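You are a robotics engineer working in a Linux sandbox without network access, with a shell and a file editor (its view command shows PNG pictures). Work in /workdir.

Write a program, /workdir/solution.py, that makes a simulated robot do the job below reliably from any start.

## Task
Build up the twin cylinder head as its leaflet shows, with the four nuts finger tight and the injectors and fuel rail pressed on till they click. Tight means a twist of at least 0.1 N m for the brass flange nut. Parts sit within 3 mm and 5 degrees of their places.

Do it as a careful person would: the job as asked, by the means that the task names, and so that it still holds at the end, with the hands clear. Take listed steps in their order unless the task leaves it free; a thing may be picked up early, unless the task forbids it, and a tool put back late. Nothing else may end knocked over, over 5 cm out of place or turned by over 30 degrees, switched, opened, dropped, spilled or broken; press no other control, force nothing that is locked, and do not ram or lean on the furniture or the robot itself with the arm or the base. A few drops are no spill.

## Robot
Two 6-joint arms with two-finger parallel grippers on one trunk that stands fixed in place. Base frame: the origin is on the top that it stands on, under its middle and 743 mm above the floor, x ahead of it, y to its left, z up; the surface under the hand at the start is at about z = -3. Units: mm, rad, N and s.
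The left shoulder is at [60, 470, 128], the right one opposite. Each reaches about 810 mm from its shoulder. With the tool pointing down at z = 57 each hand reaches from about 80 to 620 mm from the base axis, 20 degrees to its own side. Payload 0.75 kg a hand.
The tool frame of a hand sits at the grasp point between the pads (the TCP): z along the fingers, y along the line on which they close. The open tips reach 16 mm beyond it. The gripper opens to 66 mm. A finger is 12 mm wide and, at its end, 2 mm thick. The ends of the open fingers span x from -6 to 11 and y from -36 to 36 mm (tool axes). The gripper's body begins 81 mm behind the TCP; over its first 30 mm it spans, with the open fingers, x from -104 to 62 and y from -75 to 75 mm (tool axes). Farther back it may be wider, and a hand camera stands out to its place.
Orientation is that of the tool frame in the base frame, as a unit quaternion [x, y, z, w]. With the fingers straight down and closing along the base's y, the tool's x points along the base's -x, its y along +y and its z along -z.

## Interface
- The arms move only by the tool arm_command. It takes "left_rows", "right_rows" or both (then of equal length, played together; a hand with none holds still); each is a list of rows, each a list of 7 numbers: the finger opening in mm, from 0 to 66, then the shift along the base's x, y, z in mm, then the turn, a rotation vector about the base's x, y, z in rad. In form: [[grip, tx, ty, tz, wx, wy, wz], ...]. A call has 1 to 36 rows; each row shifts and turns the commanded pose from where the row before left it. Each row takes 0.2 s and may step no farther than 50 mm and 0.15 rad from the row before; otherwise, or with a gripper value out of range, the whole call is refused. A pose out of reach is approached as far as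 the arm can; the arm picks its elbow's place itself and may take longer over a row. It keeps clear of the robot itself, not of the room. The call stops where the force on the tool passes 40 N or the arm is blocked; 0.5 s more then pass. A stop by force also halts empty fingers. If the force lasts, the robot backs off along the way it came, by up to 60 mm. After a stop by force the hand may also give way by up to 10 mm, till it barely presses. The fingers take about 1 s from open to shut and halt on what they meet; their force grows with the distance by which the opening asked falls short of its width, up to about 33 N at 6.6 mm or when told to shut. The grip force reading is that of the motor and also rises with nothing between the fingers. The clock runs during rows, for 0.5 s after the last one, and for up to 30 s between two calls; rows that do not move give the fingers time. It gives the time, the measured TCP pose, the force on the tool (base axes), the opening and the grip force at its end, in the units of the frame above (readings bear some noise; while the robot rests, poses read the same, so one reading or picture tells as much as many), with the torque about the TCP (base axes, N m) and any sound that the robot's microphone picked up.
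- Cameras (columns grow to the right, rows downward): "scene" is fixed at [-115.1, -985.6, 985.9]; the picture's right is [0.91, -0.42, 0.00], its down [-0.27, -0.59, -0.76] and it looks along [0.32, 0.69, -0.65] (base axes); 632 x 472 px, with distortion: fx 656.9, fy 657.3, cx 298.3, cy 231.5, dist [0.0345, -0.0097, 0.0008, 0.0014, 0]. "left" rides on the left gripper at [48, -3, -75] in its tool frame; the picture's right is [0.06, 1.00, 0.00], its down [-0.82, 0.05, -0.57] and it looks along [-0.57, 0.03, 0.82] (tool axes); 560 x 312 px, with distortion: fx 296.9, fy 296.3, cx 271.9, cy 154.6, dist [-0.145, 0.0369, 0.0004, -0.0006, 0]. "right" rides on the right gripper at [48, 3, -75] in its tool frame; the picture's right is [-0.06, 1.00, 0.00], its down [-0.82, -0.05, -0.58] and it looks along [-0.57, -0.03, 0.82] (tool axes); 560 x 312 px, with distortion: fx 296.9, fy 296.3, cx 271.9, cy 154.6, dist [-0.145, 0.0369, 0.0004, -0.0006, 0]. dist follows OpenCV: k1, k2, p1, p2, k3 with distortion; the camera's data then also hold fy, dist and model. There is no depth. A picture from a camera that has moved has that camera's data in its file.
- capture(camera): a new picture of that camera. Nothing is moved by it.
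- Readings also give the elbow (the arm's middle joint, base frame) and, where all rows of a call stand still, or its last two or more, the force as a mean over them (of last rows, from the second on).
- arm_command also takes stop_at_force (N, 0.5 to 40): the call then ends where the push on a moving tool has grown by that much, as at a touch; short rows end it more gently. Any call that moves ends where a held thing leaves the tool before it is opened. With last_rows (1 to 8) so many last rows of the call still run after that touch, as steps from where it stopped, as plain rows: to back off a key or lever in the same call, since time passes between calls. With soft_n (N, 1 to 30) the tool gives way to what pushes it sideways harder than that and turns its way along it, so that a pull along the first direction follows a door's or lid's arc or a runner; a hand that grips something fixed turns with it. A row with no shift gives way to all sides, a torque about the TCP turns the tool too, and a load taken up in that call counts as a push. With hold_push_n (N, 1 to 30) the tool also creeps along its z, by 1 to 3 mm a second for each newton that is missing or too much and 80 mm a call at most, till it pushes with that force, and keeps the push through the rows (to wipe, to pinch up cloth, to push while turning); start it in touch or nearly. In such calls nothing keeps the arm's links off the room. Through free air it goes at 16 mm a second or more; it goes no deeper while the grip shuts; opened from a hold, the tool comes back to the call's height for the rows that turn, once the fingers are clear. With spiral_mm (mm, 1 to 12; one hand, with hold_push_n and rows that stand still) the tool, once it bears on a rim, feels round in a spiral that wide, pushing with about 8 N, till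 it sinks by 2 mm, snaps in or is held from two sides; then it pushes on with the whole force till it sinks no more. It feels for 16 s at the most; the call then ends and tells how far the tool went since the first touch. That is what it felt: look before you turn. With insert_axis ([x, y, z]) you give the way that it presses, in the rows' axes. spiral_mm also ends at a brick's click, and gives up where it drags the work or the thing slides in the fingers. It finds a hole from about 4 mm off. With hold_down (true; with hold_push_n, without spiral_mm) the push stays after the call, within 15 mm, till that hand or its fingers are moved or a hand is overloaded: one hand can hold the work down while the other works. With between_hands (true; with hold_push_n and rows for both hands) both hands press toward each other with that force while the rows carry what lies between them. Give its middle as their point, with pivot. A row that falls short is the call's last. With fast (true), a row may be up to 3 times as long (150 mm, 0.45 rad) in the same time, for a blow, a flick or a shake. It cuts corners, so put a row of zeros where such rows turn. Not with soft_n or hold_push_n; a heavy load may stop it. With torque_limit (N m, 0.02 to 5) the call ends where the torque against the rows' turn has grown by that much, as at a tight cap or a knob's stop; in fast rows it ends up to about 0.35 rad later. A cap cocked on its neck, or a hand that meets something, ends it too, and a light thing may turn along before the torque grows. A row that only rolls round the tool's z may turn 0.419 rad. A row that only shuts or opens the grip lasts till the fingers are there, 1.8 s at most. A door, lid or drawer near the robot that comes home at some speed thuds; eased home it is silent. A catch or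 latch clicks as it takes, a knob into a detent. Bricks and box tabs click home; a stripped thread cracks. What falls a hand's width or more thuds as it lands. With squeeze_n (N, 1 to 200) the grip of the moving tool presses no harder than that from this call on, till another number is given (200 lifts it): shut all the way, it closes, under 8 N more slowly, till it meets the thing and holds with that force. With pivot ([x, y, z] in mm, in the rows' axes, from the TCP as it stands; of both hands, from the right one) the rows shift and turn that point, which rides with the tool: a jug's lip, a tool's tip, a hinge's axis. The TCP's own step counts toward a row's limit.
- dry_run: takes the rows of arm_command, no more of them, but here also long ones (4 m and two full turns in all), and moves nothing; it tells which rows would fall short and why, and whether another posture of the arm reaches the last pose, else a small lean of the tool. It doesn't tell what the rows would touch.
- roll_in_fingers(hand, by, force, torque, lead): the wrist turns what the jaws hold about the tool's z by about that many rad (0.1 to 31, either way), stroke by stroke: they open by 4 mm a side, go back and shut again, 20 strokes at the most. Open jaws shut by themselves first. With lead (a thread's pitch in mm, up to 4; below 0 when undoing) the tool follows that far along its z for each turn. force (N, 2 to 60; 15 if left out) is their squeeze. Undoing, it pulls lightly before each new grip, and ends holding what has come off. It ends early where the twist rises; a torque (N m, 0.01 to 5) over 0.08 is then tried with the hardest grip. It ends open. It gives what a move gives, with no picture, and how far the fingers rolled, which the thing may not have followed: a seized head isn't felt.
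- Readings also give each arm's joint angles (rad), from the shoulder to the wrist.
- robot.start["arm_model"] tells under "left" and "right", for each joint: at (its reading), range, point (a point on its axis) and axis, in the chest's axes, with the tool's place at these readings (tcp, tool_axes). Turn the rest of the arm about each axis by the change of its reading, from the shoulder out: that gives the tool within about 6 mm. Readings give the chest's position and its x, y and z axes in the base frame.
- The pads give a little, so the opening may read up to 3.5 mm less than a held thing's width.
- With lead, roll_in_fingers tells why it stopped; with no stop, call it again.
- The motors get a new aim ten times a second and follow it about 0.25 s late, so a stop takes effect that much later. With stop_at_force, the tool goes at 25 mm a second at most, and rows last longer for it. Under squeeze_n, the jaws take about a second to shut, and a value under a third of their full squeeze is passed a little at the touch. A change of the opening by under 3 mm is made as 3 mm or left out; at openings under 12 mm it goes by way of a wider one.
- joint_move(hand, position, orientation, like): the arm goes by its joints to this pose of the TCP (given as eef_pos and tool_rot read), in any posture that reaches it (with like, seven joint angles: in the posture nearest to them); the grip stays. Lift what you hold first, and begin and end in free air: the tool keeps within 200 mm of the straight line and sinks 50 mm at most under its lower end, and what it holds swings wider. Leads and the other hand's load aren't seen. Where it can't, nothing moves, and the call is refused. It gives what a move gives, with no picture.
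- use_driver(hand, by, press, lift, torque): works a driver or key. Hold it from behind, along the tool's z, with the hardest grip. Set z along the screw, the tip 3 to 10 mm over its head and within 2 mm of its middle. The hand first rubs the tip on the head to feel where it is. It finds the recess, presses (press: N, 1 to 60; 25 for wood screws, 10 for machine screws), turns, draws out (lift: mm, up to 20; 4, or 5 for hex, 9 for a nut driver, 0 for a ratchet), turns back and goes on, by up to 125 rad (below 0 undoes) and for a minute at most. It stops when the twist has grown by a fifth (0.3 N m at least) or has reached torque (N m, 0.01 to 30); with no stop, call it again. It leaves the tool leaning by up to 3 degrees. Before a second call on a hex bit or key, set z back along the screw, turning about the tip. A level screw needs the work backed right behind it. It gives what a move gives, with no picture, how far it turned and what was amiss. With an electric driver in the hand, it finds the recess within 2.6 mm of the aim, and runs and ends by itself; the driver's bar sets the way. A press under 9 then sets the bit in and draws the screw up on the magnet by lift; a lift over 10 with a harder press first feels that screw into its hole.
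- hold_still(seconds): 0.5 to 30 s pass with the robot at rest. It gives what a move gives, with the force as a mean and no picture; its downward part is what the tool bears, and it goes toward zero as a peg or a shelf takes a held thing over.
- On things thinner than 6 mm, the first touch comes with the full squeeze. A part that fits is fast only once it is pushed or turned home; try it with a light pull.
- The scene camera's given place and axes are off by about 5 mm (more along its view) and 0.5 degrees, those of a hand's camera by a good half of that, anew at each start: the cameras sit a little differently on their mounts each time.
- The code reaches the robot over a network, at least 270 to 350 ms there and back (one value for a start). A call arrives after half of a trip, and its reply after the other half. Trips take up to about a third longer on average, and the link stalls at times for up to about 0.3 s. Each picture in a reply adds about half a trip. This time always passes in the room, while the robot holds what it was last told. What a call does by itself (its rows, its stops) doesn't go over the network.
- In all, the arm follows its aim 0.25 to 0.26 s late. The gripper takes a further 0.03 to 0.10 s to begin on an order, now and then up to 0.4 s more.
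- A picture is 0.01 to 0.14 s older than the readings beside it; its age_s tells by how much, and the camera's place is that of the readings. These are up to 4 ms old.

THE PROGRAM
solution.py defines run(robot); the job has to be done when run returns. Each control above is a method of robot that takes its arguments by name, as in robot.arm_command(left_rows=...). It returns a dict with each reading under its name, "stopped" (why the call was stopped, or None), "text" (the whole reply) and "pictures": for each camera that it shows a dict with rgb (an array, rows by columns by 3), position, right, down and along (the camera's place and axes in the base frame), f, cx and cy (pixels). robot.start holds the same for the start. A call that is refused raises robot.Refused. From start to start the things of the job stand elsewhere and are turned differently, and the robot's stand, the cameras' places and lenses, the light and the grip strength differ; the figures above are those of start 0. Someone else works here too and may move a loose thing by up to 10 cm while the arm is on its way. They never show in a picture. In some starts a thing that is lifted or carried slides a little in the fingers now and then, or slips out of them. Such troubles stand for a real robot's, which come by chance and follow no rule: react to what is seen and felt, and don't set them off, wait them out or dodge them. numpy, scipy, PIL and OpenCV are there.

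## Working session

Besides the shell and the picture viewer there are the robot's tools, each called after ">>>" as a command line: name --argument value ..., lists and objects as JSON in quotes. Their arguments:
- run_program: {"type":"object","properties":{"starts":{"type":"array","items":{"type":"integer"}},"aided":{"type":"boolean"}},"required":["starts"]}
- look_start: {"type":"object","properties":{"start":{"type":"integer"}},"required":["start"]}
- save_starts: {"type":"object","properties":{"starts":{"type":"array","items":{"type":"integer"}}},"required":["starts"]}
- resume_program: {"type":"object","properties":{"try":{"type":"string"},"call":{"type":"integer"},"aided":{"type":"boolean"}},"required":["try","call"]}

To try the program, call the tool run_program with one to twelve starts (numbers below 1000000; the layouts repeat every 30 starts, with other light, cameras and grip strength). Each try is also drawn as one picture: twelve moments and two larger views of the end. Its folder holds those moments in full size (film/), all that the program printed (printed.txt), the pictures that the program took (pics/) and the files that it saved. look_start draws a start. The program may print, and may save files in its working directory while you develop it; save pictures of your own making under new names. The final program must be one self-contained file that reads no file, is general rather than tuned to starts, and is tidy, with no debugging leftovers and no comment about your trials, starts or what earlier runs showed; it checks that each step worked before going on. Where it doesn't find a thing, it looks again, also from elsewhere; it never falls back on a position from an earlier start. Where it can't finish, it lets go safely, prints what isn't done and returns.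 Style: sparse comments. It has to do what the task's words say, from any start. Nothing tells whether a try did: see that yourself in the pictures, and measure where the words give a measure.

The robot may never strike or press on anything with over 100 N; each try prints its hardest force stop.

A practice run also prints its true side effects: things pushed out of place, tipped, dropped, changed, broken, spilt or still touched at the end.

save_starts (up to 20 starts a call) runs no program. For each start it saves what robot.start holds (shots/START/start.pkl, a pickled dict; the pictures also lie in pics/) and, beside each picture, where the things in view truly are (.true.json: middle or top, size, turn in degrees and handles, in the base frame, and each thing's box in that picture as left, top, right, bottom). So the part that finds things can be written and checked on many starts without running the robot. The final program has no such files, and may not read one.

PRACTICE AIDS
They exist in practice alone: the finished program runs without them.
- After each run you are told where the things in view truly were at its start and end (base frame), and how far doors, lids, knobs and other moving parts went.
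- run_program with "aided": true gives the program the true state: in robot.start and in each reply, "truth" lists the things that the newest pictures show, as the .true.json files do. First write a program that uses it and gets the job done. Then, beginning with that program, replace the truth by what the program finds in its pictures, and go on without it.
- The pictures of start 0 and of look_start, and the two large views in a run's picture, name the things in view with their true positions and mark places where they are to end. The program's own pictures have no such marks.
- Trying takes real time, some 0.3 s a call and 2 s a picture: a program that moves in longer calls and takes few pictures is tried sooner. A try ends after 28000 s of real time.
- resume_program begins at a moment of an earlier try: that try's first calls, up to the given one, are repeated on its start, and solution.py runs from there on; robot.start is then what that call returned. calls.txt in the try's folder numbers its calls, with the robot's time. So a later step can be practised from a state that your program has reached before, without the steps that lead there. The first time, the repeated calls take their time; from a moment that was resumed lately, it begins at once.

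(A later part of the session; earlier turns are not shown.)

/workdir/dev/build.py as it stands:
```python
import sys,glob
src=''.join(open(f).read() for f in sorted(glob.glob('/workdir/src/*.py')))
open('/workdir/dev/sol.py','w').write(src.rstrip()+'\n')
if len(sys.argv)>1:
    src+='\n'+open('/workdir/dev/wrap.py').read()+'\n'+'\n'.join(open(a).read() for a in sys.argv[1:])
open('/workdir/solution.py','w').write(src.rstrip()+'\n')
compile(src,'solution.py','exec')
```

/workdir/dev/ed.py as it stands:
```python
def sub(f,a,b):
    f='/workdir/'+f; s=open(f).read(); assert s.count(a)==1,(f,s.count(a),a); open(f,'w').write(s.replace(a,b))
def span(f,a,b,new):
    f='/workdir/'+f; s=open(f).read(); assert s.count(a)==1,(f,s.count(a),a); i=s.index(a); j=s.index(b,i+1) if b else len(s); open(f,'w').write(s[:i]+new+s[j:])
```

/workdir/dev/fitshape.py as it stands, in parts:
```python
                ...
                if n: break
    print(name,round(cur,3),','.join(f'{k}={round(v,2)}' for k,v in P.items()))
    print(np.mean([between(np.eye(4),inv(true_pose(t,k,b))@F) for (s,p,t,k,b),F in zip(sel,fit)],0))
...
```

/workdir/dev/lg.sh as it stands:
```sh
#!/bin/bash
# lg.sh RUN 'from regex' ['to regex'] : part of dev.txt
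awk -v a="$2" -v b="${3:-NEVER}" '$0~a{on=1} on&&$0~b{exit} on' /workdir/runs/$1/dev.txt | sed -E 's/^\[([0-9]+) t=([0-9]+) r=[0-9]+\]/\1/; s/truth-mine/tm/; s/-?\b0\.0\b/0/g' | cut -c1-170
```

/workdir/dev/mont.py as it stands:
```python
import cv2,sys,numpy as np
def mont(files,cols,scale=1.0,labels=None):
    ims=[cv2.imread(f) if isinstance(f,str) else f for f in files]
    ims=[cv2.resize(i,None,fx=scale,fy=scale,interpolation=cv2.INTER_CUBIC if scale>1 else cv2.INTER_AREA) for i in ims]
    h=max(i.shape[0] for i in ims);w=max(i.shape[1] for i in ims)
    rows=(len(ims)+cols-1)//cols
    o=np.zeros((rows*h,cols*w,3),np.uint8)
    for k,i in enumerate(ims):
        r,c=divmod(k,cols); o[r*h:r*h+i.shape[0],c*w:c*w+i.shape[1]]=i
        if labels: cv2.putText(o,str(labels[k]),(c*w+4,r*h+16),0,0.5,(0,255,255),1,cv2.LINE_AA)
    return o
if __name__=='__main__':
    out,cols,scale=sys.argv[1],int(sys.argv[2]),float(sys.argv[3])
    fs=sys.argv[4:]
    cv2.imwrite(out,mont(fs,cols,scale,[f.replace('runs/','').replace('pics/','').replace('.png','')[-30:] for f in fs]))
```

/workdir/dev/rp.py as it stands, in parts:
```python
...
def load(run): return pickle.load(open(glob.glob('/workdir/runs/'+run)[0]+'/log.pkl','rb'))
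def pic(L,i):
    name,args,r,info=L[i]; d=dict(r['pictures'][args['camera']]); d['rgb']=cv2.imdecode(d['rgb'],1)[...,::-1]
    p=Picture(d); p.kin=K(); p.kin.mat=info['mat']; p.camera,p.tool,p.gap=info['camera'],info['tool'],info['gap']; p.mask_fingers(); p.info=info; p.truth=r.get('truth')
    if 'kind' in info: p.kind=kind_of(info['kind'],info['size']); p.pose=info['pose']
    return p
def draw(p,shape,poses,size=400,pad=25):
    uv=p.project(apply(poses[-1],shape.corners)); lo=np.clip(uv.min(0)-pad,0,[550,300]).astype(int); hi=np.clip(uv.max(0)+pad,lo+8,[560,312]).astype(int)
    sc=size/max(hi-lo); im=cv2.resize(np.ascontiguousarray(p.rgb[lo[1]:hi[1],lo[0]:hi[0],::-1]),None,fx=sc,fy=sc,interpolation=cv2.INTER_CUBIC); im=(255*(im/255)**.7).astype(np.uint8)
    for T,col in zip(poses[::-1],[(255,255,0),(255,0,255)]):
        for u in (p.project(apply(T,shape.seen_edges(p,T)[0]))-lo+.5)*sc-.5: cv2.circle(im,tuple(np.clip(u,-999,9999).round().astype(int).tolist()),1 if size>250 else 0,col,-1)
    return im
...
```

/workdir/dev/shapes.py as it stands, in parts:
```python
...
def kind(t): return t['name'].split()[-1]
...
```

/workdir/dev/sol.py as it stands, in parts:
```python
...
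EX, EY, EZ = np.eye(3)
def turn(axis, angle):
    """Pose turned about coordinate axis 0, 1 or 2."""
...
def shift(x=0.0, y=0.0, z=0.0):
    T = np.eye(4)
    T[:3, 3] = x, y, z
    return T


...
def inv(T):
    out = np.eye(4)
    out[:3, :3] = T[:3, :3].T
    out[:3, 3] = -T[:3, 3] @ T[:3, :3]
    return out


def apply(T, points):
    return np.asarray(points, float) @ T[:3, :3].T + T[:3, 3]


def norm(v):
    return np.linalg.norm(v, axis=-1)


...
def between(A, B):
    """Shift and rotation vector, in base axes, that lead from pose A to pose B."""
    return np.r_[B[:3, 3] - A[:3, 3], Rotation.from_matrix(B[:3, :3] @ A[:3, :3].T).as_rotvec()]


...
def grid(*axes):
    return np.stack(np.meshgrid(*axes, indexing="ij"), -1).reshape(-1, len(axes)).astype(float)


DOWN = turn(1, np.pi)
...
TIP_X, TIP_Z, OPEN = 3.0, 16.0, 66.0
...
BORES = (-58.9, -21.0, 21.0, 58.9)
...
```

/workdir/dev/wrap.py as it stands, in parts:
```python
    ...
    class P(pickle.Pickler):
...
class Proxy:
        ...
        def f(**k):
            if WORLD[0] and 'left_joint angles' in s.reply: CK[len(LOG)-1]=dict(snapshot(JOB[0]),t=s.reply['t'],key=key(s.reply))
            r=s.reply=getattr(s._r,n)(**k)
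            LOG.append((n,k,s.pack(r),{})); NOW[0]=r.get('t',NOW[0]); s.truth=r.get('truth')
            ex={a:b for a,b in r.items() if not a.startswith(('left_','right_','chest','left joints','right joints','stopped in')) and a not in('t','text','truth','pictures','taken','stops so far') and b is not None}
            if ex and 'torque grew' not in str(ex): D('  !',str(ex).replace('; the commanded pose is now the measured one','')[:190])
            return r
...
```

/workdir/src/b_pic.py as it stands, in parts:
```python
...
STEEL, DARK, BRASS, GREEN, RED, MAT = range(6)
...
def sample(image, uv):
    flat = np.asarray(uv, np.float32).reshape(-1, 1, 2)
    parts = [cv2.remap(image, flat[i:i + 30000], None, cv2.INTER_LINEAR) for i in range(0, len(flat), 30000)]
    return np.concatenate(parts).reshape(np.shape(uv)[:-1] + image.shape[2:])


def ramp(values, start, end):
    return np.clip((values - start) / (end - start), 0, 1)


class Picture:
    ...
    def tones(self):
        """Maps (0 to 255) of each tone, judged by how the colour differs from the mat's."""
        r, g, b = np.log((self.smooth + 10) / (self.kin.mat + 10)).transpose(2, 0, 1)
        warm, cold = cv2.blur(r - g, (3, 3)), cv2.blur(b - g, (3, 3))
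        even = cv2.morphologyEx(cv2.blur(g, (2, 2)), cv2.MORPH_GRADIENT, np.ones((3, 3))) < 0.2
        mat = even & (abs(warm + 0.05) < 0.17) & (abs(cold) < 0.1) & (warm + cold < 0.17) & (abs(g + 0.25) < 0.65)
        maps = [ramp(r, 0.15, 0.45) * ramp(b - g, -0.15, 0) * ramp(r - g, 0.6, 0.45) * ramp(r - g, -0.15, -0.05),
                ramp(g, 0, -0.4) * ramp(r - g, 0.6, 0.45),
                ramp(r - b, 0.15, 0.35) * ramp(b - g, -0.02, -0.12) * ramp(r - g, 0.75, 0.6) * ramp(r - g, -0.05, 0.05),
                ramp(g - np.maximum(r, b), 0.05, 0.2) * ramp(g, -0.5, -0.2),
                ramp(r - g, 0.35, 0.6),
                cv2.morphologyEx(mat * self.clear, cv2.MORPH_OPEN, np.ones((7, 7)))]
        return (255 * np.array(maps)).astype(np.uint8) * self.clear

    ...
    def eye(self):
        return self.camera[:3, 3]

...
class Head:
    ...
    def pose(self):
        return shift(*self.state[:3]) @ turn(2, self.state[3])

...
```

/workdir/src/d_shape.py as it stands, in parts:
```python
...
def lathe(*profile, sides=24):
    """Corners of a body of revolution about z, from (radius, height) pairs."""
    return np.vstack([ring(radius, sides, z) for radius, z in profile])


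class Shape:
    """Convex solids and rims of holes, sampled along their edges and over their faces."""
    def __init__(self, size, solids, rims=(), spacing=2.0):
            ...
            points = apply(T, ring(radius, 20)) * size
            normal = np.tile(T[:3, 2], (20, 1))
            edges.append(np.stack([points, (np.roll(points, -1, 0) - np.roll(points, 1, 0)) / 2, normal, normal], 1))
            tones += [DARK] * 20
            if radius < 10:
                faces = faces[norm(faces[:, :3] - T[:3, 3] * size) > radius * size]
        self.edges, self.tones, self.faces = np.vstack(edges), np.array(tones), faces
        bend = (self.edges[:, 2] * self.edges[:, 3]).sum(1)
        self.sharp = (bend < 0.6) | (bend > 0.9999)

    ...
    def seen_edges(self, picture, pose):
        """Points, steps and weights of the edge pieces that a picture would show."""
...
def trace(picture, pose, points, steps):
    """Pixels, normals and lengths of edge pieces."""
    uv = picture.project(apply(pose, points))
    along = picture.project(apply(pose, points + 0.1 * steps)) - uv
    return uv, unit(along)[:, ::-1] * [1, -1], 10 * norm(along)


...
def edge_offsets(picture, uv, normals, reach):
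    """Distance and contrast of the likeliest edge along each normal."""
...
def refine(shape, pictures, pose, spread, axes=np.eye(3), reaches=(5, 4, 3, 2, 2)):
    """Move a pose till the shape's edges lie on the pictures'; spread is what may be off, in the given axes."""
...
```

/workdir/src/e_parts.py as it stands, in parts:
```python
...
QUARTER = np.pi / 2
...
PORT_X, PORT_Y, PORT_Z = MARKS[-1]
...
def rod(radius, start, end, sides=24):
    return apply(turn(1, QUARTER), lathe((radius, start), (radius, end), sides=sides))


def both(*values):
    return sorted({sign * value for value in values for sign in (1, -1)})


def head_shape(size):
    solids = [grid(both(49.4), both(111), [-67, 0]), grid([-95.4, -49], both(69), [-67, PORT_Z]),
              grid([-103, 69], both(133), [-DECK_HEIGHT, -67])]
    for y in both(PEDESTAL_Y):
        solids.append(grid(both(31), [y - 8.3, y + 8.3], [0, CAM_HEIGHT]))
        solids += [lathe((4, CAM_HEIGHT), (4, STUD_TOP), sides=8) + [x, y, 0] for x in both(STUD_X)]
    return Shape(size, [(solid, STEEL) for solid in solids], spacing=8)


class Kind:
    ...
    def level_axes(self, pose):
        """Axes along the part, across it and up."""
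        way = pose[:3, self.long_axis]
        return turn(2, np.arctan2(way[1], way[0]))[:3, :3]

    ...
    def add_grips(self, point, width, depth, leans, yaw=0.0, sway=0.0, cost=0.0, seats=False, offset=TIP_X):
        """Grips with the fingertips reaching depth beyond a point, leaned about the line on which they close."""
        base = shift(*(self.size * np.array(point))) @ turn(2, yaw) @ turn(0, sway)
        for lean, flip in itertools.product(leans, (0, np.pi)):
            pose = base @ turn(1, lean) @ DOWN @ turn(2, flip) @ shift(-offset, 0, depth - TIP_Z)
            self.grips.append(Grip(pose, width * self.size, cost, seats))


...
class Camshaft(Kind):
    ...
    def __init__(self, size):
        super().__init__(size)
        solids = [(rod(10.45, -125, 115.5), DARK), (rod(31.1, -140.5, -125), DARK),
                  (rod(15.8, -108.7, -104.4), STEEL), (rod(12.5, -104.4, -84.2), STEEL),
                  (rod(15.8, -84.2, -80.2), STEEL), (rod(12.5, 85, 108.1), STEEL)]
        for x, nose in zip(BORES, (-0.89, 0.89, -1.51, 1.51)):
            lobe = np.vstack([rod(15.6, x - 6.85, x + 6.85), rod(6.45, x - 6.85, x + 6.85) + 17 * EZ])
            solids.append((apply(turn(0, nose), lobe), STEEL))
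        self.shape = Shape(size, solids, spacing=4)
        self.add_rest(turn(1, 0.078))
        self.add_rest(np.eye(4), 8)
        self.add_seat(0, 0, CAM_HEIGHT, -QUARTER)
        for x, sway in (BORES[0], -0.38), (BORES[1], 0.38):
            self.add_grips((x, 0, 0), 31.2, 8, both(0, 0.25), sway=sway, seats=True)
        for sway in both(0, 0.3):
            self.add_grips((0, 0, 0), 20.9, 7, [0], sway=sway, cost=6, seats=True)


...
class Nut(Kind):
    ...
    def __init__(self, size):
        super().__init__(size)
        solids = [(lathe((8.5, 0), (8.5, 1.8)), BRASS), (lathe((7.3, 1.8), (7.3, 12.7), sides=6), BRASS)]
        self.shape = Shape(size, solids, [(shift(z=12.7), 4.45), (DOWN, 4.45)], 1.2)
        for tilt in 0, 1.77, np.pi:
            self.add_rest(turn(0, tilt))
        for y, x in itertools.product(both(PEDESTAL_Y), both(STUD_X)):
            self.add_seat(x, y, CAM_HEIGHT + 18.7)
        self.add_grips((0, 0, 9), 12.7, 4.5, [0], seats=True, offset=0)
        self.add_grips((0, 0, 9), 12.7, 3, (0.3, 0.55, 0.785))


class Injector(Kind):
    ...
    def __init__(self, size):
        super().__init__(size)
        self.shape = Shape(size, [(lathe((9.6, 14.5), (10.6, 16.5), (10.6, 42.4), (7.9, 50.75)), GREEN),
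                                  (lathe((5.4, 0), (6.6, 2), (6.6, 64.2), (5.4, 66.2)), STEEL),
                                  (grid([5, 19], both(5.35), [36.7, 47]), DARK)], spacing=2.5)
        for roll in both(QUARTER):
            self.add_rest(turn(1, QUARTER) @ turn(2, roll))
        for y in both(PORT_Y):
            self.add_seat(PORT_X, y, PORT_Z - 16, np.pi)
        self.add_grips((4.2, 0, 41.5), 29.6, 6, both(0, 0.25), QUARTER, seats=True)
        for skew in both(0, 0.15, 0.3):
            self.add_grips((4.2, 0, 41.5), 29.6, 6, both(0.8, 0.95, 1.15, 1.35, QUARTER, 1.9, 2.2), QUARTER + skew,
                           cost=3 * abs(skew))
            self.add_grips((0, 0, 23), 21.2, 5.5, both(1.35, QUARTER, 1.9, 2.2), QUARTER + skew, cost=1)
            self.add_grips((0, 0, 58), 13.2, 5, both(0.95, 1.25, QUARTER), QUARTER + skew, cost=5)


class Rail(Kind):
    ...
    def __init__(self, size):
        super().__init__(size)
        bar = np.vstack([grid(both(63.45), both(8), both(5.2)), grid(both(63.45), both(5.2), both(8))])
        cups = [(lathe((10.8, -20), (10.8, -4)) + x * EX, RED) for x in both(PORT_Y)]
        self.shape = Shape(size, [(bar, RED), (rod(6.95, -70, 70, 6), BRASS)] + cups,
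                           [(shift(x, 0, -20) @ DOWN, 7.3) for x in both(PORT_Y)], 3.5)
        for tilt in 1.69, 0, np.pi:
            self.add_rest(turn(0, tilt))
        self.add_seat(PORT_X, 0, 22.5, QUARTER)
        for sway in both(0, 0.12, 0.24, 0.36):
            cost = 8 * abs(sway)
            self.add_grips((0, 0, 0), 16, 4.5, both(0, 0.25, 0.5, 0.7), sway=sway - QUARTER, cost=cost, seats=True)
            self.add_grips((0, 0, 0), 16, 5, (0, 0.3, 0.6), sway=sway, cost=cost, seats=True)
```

View /workdir/v/a.jpg

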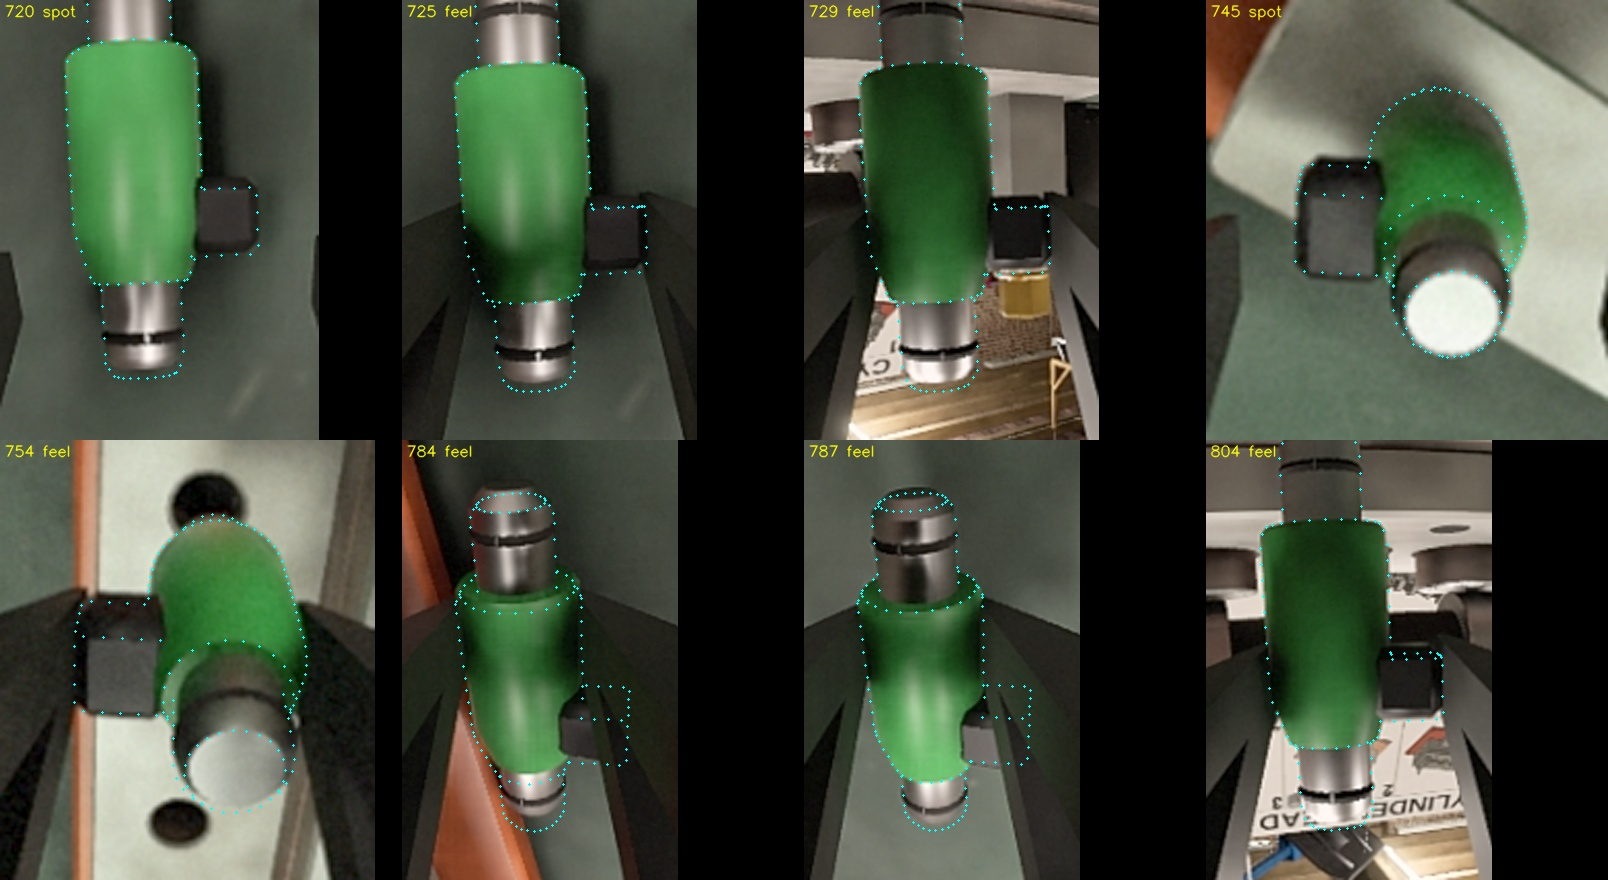

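```bash
cd /workdir && python3 - <<'EOF'
import sys; sys.path.insert(0,'dev')
from ed import *
sub('src/d_shape.py','(bend < 0.6)','(bend < 0.75)')
sub('src/e_parts.py','''def head_shape(size):''','''def block(x, y, z, chamfer):
    """Corners of a box with these half sizes and all its edges chamfered."""
    return np.vstack([grid(*[both(half) for half in np.array([x, y, z]) - chamfer * (1 - way)]) for way in np.eye(3)])


def head_shape(size):''')
sub('src/b_pic.py','ramp(g - np.maximum(r, b), 0.05, 0.2) * ramp(g, -0.5, -0.2),','ramp(g - np.maximum(r, b) - 0.2 * ramp(g, -0.2, -0.5), 0.05, 0.2),')
EOF
python3 dev/build.py dev/full.py
cat > dev/closeups.py <<'EOF'
# collects tagged pictures of full runs into cache/close.pkl: list of (run, call, entry)
import sys,os; sys.path.insert(0,'/workdir/dev')
from rp import *
def closeups():
    return [(r,i,e) for f in sorted(glob.glob('/workdir/cache/close/*.pkl')) for r,i,e in pickle.load(open(f,'rb'))]
if __name__=='__main__':
    os.makedirs('/workdir/cache/close',exist_ok=True)
    for d in sorted(sum([glob.glob('/workdir/runs/'+a) for a in sys.argv[1:]],[])):
        r=os.path.basename(d); L=load(r); out=[]; last=None; n=0
        for i,e in enumerate(L):
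            if e and 'kind' in e[3]:
                n=n+1 if (e[3]['tag'],e[3]['kind'])==last else 0; last=(e[3]['tag'],e[3]['kind']); e[3]['n']=n
                if n<4: out.append((r,i,e))
        pickle.dump(out,open(f'/workdir/cache/close/{r}.pkl','wb')); print(r,len(out))
EOF
python3 dev/closeups.py '019_*' '020_*' '021_*' | tr '\n' ' '
cat > dev/fit2.py <<'EOF'
import sys,inspect; sys.path.insert(0,'/workdir/dev')
from closeups import *
def Rail_(L=63.4,w=8,h=8,c=2.8,cr=10.8,cz=-20,ct=-4,br=6.95,bl=70,cc=.6,hr=7.3):
    return Shape(1,[(block(L,w,h,c),RED),(rod(br,-bl,bl,6),BRASS)]+[(lathe((cr,cz),(cr,ct))+x*EX,RED) for x in(-40,40)],[(shift(x,0,cz)@DOWN,hr) for x in(-40,40)],3.5)
def Injector_(r=10.6,g0=14.5,gc=1.2,g1=42.4,g2=50.75,r2=7.9,s=6.6,s2=6.6,e=4.4,ec=2.2,L=66.2,z0=0,o0=6.5,o1=60,ow=.9,cx=19,cy=5.6,cz=41.85,ch=5.5,cc=1.2):
    return Shape(1,[(lathe((r-gc,g0),(r,g0+1.5*gc),(r,g1),(r2,g2)),GREEN),(lathe((e,z0),(s,z0+1.3*ec),(s,20)),STEEL),(lathe((s2,45),(s2,L-1.3*ec),(e,L)),STEEL),
      (block(7,cy,ch,cc)+[cx-7,0,cz],DARK)]+[(lathe((q+.15,o-ow),(q+.15,o+ow)),DARK) for q,o in((s,o0),(s2,o1))],spacing=2.5)
def Tappet_(r=15.85,h=25.5,sr=12.7,sh=26,z0=0):
    return Shape(1,[(lathe((r,z0),(r,h)),STEEL)],[(shift(z=max(sh,h)),sr)],2.5)
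def Cap_(r=8.95,h=18.7,d=23,hr=4.55,hd=23.1,z0=0):
    end=lathe((r,z0),(r,h)); return Shape(1,[(np.vstack([end+d*EX,end-d*EX]),STEEL)],[(shift(x,0,h),hr) for x in both(hd)],2.5)
def Nut_(f=8.5,fh=1.8,r=7.3,h=12.7,hr=4.45):
    return Shape(1,[(lathe((f,0),(f,fh)),BRASS),(lathe((r,fh),(r,h),sides=6),BRASS)],[(shift(z=h),hr)],1.2)
def scaled(base,k):
    sh=object.__new__(Shape); sh.__dict__=dict(base.__dict__); sh.edges=base.edges*np.array([k,k,1,1])[:,None]; sh.planes=[x*[1,1,1,k] for x in base.planes]; sh.middle=base.middle*k; sh.corners=base.corners*k; return sh
def soft(sh,p,T):
    pts,st,w=sh.seen_edges(p,T); uv,n,l=trace(p,T,pts,st); m,c=edge_offsets(p,uv,n,3); ok=sample(p.clear,uv)>0
    return (w*l*ok*np.minimum(c/.12,1)*np.exp(-m**2/2)).sum()/(w*l*ok).sum()
C=closeups(); ims=[]
for name in sys.argv[1:]:
    make=globals()[name+'_']; P={k:v.default for k,v in inspect.signature(make).parameters.items()}
    sel=[e for r,i,e in C if e[3]['kind']==name and (e[3]['tag']=='spot' or e[3]['tag']=='feel' and e[3]['n']==0)]
    sel=[pic([e],0) for e in sel[::len(sel)//30+1]]
    for p in sel: p.__class__=type('P',(Picture,),{'smooth':p.smooth})
    total=lambda P:(lambda b:np.mean([soft(scaled(b,p.kind.size),p,T) for p,T in zip(sel,fit)]))(make(**P))
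    for step in (.6,.4,.3,.15):
        b=make(**P); fit=[refine(scaled(b,p.kind.size),[p],p.pose,(3,3,.7,.02,.01,.03),p.kind.level_axes(p.pose),(4,3,2,2)) for p in sel]
        cur=total(P)
        if step==.6: first=cur
        for key in P:
            for sg in (1,-1):
                for n in range(3):
                    Q=dict(P); Q[key]+=sg*step; v=total(Q)
                    if v>cur+3e-4: P,cur=Q,v
                    else: break
                if n: break
    print(name,len(sel),round(first,3),round(cur,3),','.join(f'{k}={round(v,2)}' for k,v in P.items()),'dz',np.mean([T[2,3]-p.pose[2,3] for p,T in zip(sel,fit)]).round(2),flush=True)
    ims+=[draw(p,scaled(make(**P),p.kind.size),[F],380) for p,F in list(zip(sel,fit))[::len(sel)//4][:4]]
cv2.imwrite(f'/workdir/v/fit_{sys.argv[1]}.jpg',mont(ims,4,1))
EOF
export OMP_NUM_THREADS=1; (timeout 560 python3 dev/fit2.py Injector &  timeout 560 python3 dev/fit2.py Rail Tappet Cap Nut; wait)
```

```text
019_start12 21 019_start2 62 019_start29 26 019_start5 26 020_start1 62 020_start12 145 020_start17 129 020_start2 145 020_start29 35 020_start5 40 021_start12 149 021_start17 143 Rail 23 0.587 0.766 L=62.0,w=11.0,h=8.15,c=2.95,cr=10.8,cz=-19.6,ct=-3.1,br=6.5,bl=70,cc=0.6,hr=7.3 dz 0.15
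Tappet 27 0.781 0.781 r=15.85,h=25.5,sr=12.7,sh=26.15,z0=0 dz 0.02
Cap 25 0.843 0.844 r=8.95,h=18.7,d=23,hr=4.55,hd=23.1,z0=0.6 dz 0.0
Nut 24 0.828 0.858 f=8.35,fh=0.75,r=7.3,h=12.7,hr=4.6 dz -0.02
Injector 25 0.665 0.764 r=10.6,g0=14.5,gc=0.9,g1=43.0,g2=50.75,r2=8.05,s=6.6,s2=6.6,e=5.15,ec=1.5,L=65.0,z0=-1.3,o0=5.75,o1=59.6,ow=0.9,cx=19,cy=5.45,cz=40.5,ch=5.9,cc=0.0 dz 0.03
```

```bash
cd /workdir && python3 -c "
import cv2,numpy as np
a=cv2.imread('v/fit_Rail.jpg'); b=cv2.imread('v/fit_Injector.jpg'); print(a.shape,b.shape)
h=a.shape[0]//4; w=max(a.shape[1],b.shape[1]); f=lambda x:np.pad(x,((0,0),(0,w-x.shape[1]),(0,0)))
cv2.imwrite('v/a.jpg',np.vstack([f(a[:h]),f(a[3*h:]),f(b)]))"; grep -h -A22 '"fuel rail"' shots/12/pics/*scene*.true.json | tr -d ' \n' | cut -c1-300;  grep -h -A22 'port injector"' shots/12/pics/*scene*.true.json | tr -d ' \n' | cut -c1-200
```

```text
(1520, 1488, 3) (380, 1444, 3)
{"time_s":0.0,"things":[{"name":"shimmedtappet","centre":[319.0,312.0,8.0],"size":[33.0,33.0,27.0],"yaw":-44.0,"tilt":0,"foot_top_z":[-6.0,21.0],"box":[194,343,216,368]},{"name":"shimmedtappet","centre":[246.0,346.0,8.0],"size":[33.0,33.0,27.0],"yaw":11.0,"tilt":0,"foot_top_z":[-6.0,21.0],"box":[212
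{"time_s":0.0,"things":[{"name":"shimmedtappet","centre":[319.0,312.0,8.0],"size":[33.0,33.0,27.0],"yaw":-44.0,"tilt":0,"foot_top_z":[-6.0,21.0],"box":[194,343,216,368]},{"name":"shimmedtappet","centr
```

View /workdir/v/a.jpg

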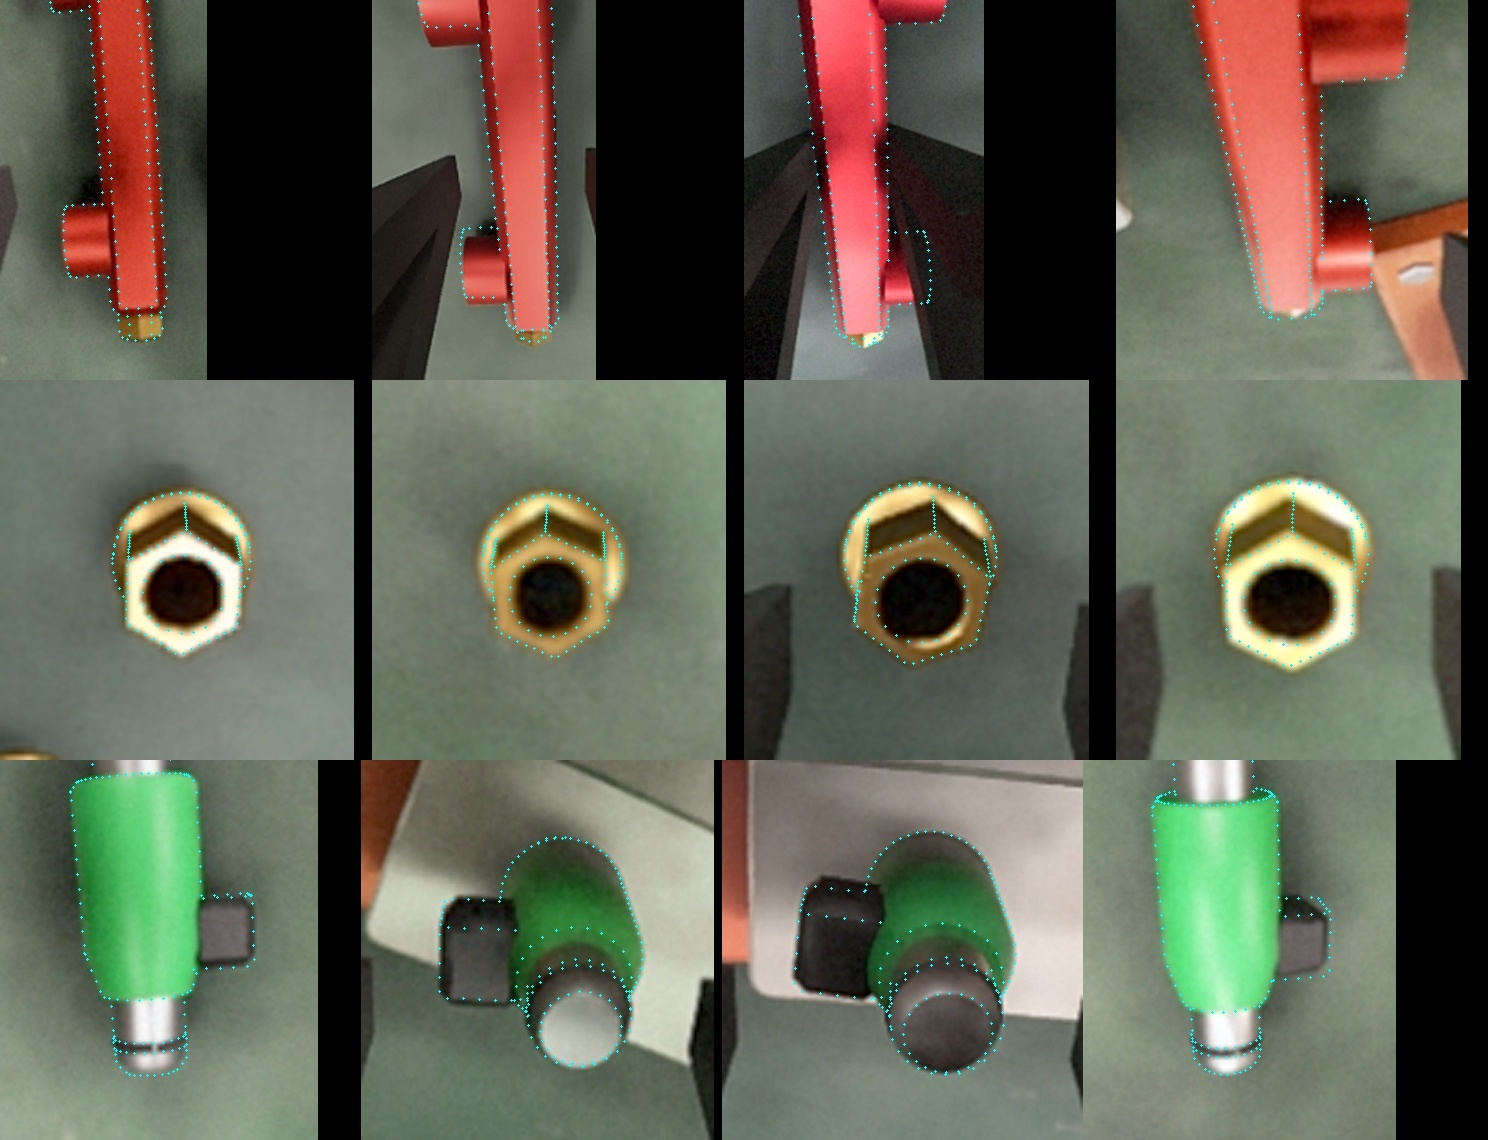

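```bash
cd /workdir && cat > /tmp/a.py <<'EOF'
import sys; sys.argv=sys.argv[:1]+['x']; sys.path.insert(0,'/workdir/dev')
exec(open('/workdir/dev/fit2.py').read().split('C=closeups')[0])
C=closeups(); S={}
for r,i,e in C:
    for t in e[2].get('truth') or []: S.setdefault(t['name'],{})[r]=np.array(t['size'])/e[3]['size']
for n,v in S.items(): print(n,np.mean(list(v.values()),0))
print({r:[(t['foot_top_z'],t['centre'][2],t['tilt']) for t in e[2]['truth'] if t['name']=='fuel rail'] for r,i,e in C if e[3]['kind']=='Rail' and e[3]['tag']=='spot'})
ims=[]
for e in [e for r,i,e in C if e[3]['kind']=='Rail' and e[3]['tag']=='misfit'][:6]:
    p=pic([e],0); sh=scaled(Rail_(L=62.0,w=11.0,h=8.15,c=2.95,cr=10.8,cz=-19.6,ct=-3.1,br=6.5),p.kind.size)
    ims.append(draw(p,sh,[refine(sh,[p],p.pose,(1,1,2,.01,.01,.02))],480))
cv2.imwrite('/workdir/v/a.jpg',mont(ims,3,1))
EOF
python3 /tmp/a.py
```

```text
shimmed tappet [32.2  32.2  26.23]
camshaft [257.06  63.18  63.18]
cam bearing cap [18.51 64.54 19.37]
brass flange nut [17.08 17.08 12.99]
port injector [21.06 29.55 66.4 ]
fuel rail [140.72  22.23  28.28]
cylinder head leaflet [420.78 192.91 265.82]
long lead boot [22.49 22.49 77.69]
firing order chart [471.36 216.72 297.99]
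{'020_start12': [([-8.0, 18.0], 5.0, 97)], '020_start17': [([-3.0, 20.0], 8.0, 97)], '020_start2': [([-11.0, 14.0], 1.0, 97)], '021_start12': [([-8.0, 18.0], 5.0, 97)], '021_start17': [([-3.0, 20.0], 8.0, 97)]}
```

View /workdir/v/a.jpg

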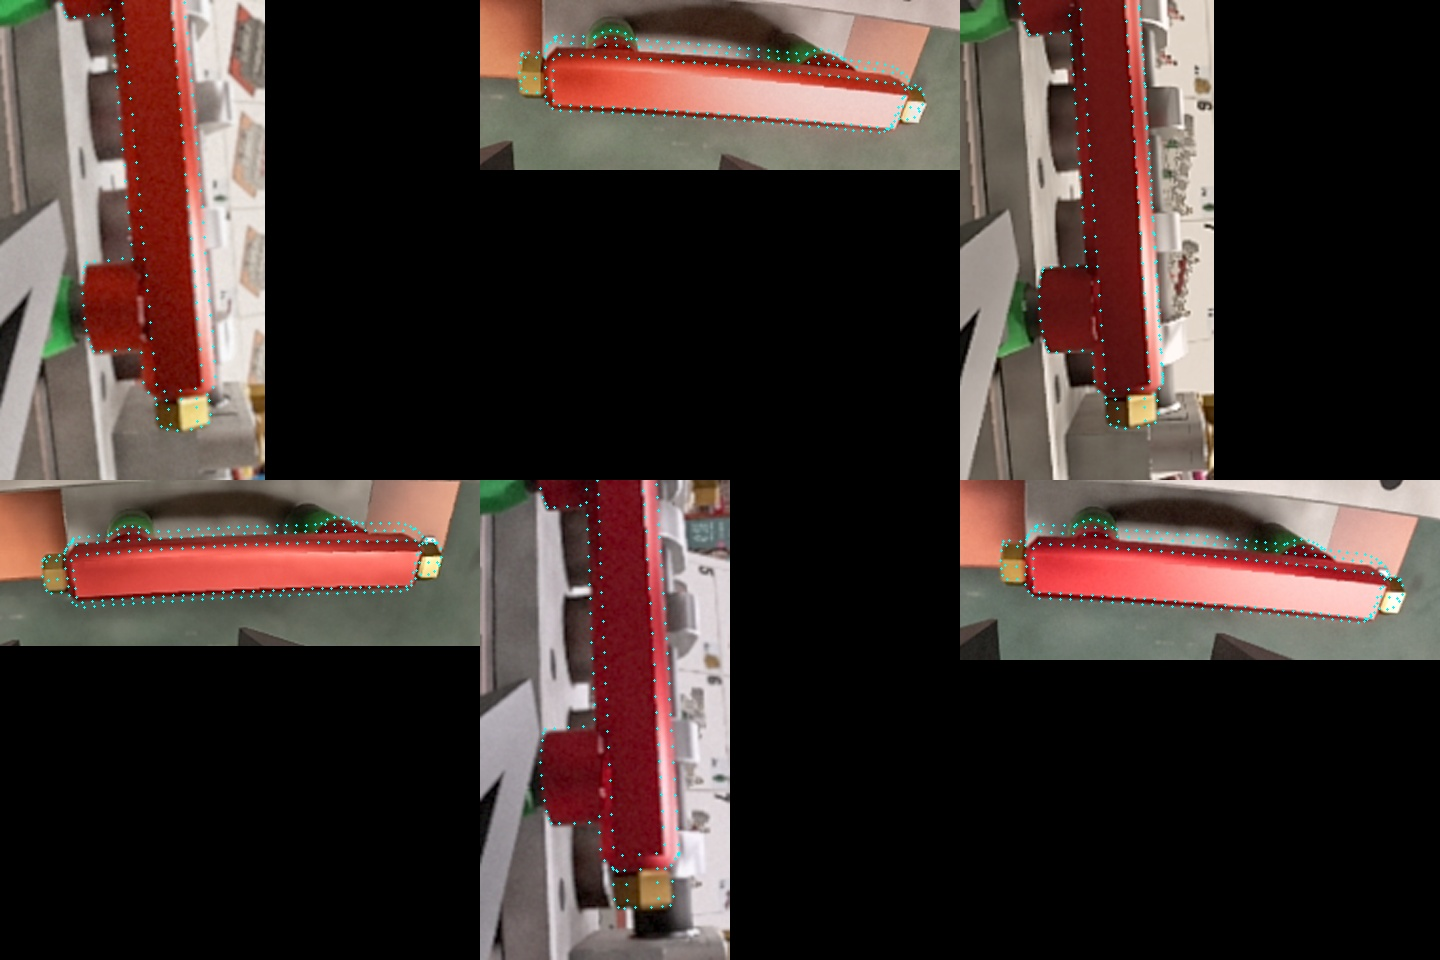

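```bash
cd /workdir && python3 - <<'EOF'
import sys; sys.path.insert(0,'dev')
from ed import *
sub('dev/fit2.py','def Rail_(L=63.4,w=8,h=8,c=2.8,cr=10.8,cz=-20,ct=-4,br=6.95,bl=70,cc=.6,hr=7.3):\n','def Rail_(L=62.4,w=9,h=8.05,c=2.5,cr=11,cz=-20,ct=-7,br=6.5,bl=70.3):\n    hr=7.3\n')
sub('dev/fit2.py',"(e[3]['tag']=='spot' or","(e[3]['tag']=='spot' or e[3]['tag']=='misfit' and name=='Rail' or")
sub('dev/fit2.py',"p.pose,(3,3,.7,.02,.01,.03)","p.pose,(3,3,1.5,.02,.01,.03)")
sub('dev/fit2.py',"def scaled(",'''def Camshaft_(r=10.45,b=15.6,n=6.45,nd=17,w=6.85,a1=8.9,a2=8.9,a3=15.1,a4=15.1,j=12.5,g0=-140.5,g1=-125,gr=31.1,cr=15.8,e0=85,e1=108.1,e2=115.5):
    S=[(rod(r,g1,e2),DARK),(rod(gr,g0,g1),DARK),(rod(cr,-108.7,-104.4),STEEL),(rod(j,-104.4,-84.2),STEEL),(rod(cr,-84.2,-80.2),STEEL),(rod(j,e0,e1),STEEL)]
    for x,a in zip(BORES,(-a1,a2,-a3,a4)): S.append((apply(turn(0,a/10),np.vstack([rod(b,x-w,x+w),rod(n,x-w,x+w)+nd*EZ])),STEEL))
    return Shape(1,S,[],4)
def scaled(''')
EOF
export OMP_NUM_THREADS=1; (timeout 560 python3 dev/fit2.py Camshaft &  timeout 560 python3 dev/fit2.py Rail; wait); cp v/fit_Camshaft.jpg v/a.jpg
```

```text
Rail 27 0.719 0.772 L=61.8,w=9,h=8.2,c=2.65,cr=11,cz=-19.6,ct=-7,br=6.5,bl=70.15 dz 0.11
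Camshaft 24 0.715 0.738 r=10.45,b=15.75,n=6.45,nd=17,w=6.85,a1=8.9,a2=8.6,a3=15.1,a4=15.1,j=12.5,g0=-139.5,g1=-124.4,gr=31.7,cr=15.65,e0=85,e1=108.1,e2=116.1 dz 0.01
```

View /workdir/v/a.jpg

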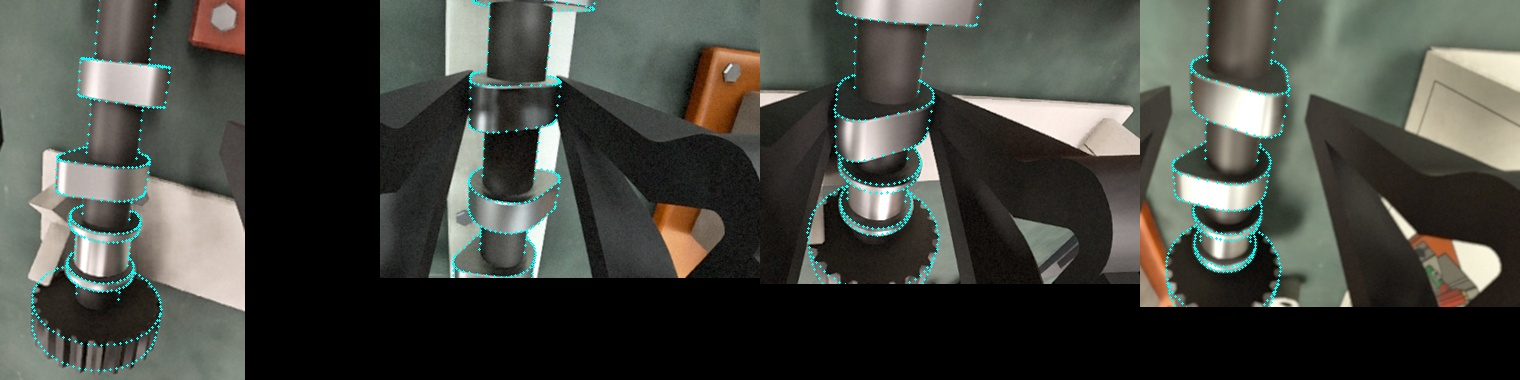

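```bash
cd /workdir && python3 - <<'EOF'
import sys; sys.path.insert(0,'dev')
from ed import *
f='src/e_parts.py'
span(f,'        bar = np.vstack([grid(both(63.45)','        for tilt in 1.69','''        cups = [(lathe((11, -19.8), (11, -7)) + x * EX, RED) for x in both(PORT_Y)]
        self.shape = Shape(size, [(block(61.8, 9, 8.1, 2.6), RED), (rod(6.5, -70.2, 70.2, 6), BRASS)] + cups,
                           [(shift(x, 0, -19.8) @ DOWN, 7.3) for x in both(PORT_Y)], 3.5)
''')
span(f,'        self.shape = Shape(size, [(lathe((9.6, 14.5)','        for roll in both(QUARTER)','''        seals = [(lathe((6.75, z - 0.9), (6.75, z + 0.9)), DARK) for z in (7, 60.9)]
        self.shape = Shape(size, [(lathe((9.7, 15.8), (10.6, 17.2), (10.6, 44.3), (8.05, 52)), GREEN),
                                  (lathe((5.15, 0), (6.6, 2), (6.6, 64.3), (5.15, 66.3)), STEEL),
                                  (grid([5, 19], both(5.45), [35.9, 47.7]), DARK)] + seals, spacing=2.5)
''')
sub(f,'(rod(10.45, -125, 115.5), DARK), (rod(31.1, -140.5, -125), DARK)','(rod(10.45, -125, 116.3), DARK), (rod(31.5, -140.2, -124.6), DARK)')
sub(f,'rod(15.6, x - 6.85','rod(15.75, x - 6.85')
sub(f,'(x, 0, 0), 31.2,','(x, 0, 0), 32,')
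sub(f,'lathe((8.5, 0), (8.5, 1.8)), BRASS), (lathe((7.3, 1.8)','lathe((8.45, 0), (8.45, 1.2)), BRASS), (lathe((7.3, 1.2)')
sub(f,'''sway=sway - QUARTER, cost=cost, seats=True)''','''sway=sway - QUARTER, cost=cost, seats=not sway)''')
sub(f,'''(0, 0.3, 0.6), sway=sway, cost=cost, seats=True)''','''(0, 0.3, 0.6), sway=sway, cost=cost, seats=not sway)''')
sub(f,'self.add_grips((0, 0, 0), 16, 5,','self.add_grips((0, 0, 0), 18, 5,')
EOF
python3 dev/build.py dev/full.py
cat > /tmp/a.py <<'EOF'
import sys; sys.path.insert(0,'/workdir/dev')
from closeups import *
C=closeups(); ref=None
for r,i,e in C:
    if e[3]['tag']!='feel': continue
    H=inv(e[3]['tool'])@e[3]['pose']
    if e[3]['n']==0: ref=H; T0=e[3]['tool']; continue
    if e[3]['n']>1: continue
    d=between(np.eye(4),inv(shift(TIP_X,0,TIP_Z-5))@H@inv(ref)@shift(TIP_X,0,TIP_Z-5))
    if norm(d[:3])>1.2 or norm(d[3:])>.035: print(r,i,e[3]['kind'],d[:3].round(1),np.degrees(d[3:]).round(1),'down at pick',-T0[2,:3],'now',-e[3]['tool'][2,:3])
EOF
python3 /tmp/a.py; grep -h "left the tool" runs/019*/dev.txt runs/02[01]*/dev.txt -c | tr '\n' ' '
```

```text
019_start2 285 Cap [-1.7 -0.1  3.2] [-0.1 -4.5  0.1] down at pick [-0.    0.29  0.96] now [-0.    0.01  1.  ]
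020_start1 269 Tappet [-0.2  0.1  0.1] [ 0.2 -6.7  0. ] down at pick [0. 0. 1.] now [ 0.   -0.01  1.  ]
020_start12 526 Nut [ 1.2  0.1 -1.6] [ 0.1 -1.6 -0. ] down at pick [-0.  0.  1.] now [ 0.01 -0.01  1.  ]
020_start12 642 Nut [ 1.2 -0.  -1.5] [-0.1 -1.3  0. ] down at pick [ 0.01 -0.    1.  ] now [ 0.01 -0.01  1.  ]
020_start12 770 Injector [-0.9  0.3  2.5] [ 0.3  2.7 -0.3] down at pick [ 0. -0.  1.] now [ 0.01 -0.01  1.  ]
020_start12 856 Injector [-1.2  0.2  3.1] [ 1.2  3.  -0.2] down at pick [ 0.01 -0.01  1.  ] now [ 0.01 -0.02  1.  ]
020_start12 964 Rail [ 4.5 -0.4 -2.2] [-0.1 -1.1 -0.2] down at pick [-0.47 -0.    0.88] now [ 0.06 -0.99 -0.1 ]
020_start17 682 Injector [ 1.2 -0.   0.3] [-0.2  0.1 -0.2] down at pick [-0.    0.16  0.99] now [0.01 0.16 0.99]
020_start17 719 Injector [-0.5 -0.2  1.5] [-0.4  0.2 -0. ] down at pick [-0.  0.  1.] now [ 0. -0.  1.]
020_start2 680 Injector [-0.6 -0.1  2.9] [ 0.  -0.2 -0.1] down at pick [-0.22 -0.    0.98] now [0.98 0.01 0.21]
020_start5 139 Tappet [-0.7  0.1  1.1] [-0.4  1.6  0. ] down at pick [ 0. -0.  1.] now [-0.01 -0.01  1.  ]
021_start12 134 Tappet [-0.9  0.   1.1] [ 0.2  1.9 -0. ] down at pick [-0.2  -0.    0.98] now [-0.2  -0.01  0.98]
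021_start12 179 Tappet [ 0.6 -0.2 -1.2] [-0.7 -0.3  0. ] down at pick [0. 0. 1.] now [ 0.   -0.02  1.  ]
021_start12 426 Nut [-3.9  0.1  5.9] [ -0.2 -11.   -0. ] down at pick [-0. -0.  1.] now [ 0. -0.  1.]
021_start12 727 Nut [ 1.5  0.1 -2.2] [ 0.1 -2.  -0. ] down at pick [ 0. -0.  1.] now [ 0.   -0.01  1.  ]
021_start12 825 Injector [ 0.3 -0.   0.1] [-0.1  2.6  0.3] down at pick [-0.22 -0.    0.98] now [0.98 0.01 0.22]
021_start12 911 Injector [ 0.2 -0.3 -1.1] [-0.  -2.8  0.3] down at pick [-0.01 -0.15  0.99] now [1.   0.01 0.  ]
021_start12 985 Rail [ 1.9 -0.5 -0.3] [-0.2 -3.7 -0.5] down at pick [-0.47  0.12  0.87] now [ 0.01 -1.   -0.01]
021_start17 640 Nut [ 2.3  0.  -3.3] [-0.2 -3.5  0.1] down at pick [-0. -0.  1.] now [0. 0. 1.]
021_start17 787 Injector [1.  0.  1.3] [-0.1  0.2  0. ] down at pick [-0.01  0.14  0.99] now [0.01 0.15 0.99]
021_start17 804 Injector [-0.9  0.3  4.9] [-0.5  3.7  0.7] down at pick [-0.41 -0.01  0.91] now [ 0.91 -0.    0.41]
0 1 0 0 1 0 0 1 0 0 0 2 
```

```bash
cd /workdir && python3 dev/rp.py 4 380 020_start1 266 269 274 278 021_start12 423 426 019_start2 281 285; bash dev/lg.sh 019_start2 '^.28[0-9]' | head -6;  bash dev/lg.sh 021_start12 '^.42[0-9]' | head -4
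```

```text
282  feel 0.32 alt 0.62 gap -0.1 [-0.8 -0.3 1.3][-0.6 0 -1.3] at [84.8 -62.4 -80.3] tm [7.7 3.6 0.6] tilt 0 yaw 157.0
285  feel 0.65 alt 0.65 gap -0.2 [-1.7 -0.4 4.3][-0.7 -4.5 -1.3] at [2.0 -94.1 74.9] tm [3.6 6.3 5.2] tilt 16 yaw -96.0
293  feel 0.80 alt 0.80 gap -0.3 [-0.8 -0.2 2.0][-0.5 -6.9 -0.5] at [-0.6 -92.6 52.7] tm [4.7 5.6 3.9] tilt 10 yaw -96.0
295  feel 0.80 alt 0.82 gap -0.3 [-0.8 -0.1 2.0][-0.5 -7.0 -0.5] at [0.2 -92.1 66.1] tm [3.9 5.2 3.8] tilt 10 yaw -96.0
299  feel 0.86 alt 0.86 gap -0.7 [-0.6 -0.1 0.7][-0.5 -7.2 0.1] at [0.9 -94.5 50.7] tm [5.0 4.6 2.9] tilt 4 yaw -96.0
301  feel 0.83 alt 0.81 gap -0.8 [-0.6 -0.1 0.8][-0.5 -6.9 0.2] at [1.2 -94.7 40.4] tm [4.7 4.8 3.0] tilt 4 yaw -96.0
423  feel 0.79 alt 0.87 gap -0.4 [-0.1 0 -0.4][0 0.1 0] at [-188.7 -54.4 -80.4] tm [-2.3 -1.2 0] tilt 0 yaw 178.0
426  feel 0.65 alt 0.65 gap -0.4 [-1.8 0 5.1][-0.2 -10.9 0] at [-25.7 99.5 74.6] tm [1.7 -9.2 5.5] tilt 0 yaw -87.0
430   twist q6 -2.61 [-23.0 89.5 74.0] gap 12.6  [140.0]
431   press [0 0 5.0] [-21.7 88.9 77.7] gap 12.6Traceback (most recent call last):
  File "/workdir/dev/rp.py", line 28, in <module>
    p=pic(L,int(a)); names.append(a+' '+p.info['tag'])
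  File "/workdir/dev/rp.py", line 14, in pic
    name,args,r,info=L[i]; d=dict(r['pictures'][args['camera']]); d['rgb']=cv2.imdecode(d['rgb'],1)[...,::-1]
                                                ~~~~^^^^^^^^^^
KeyError: 'camera'
```

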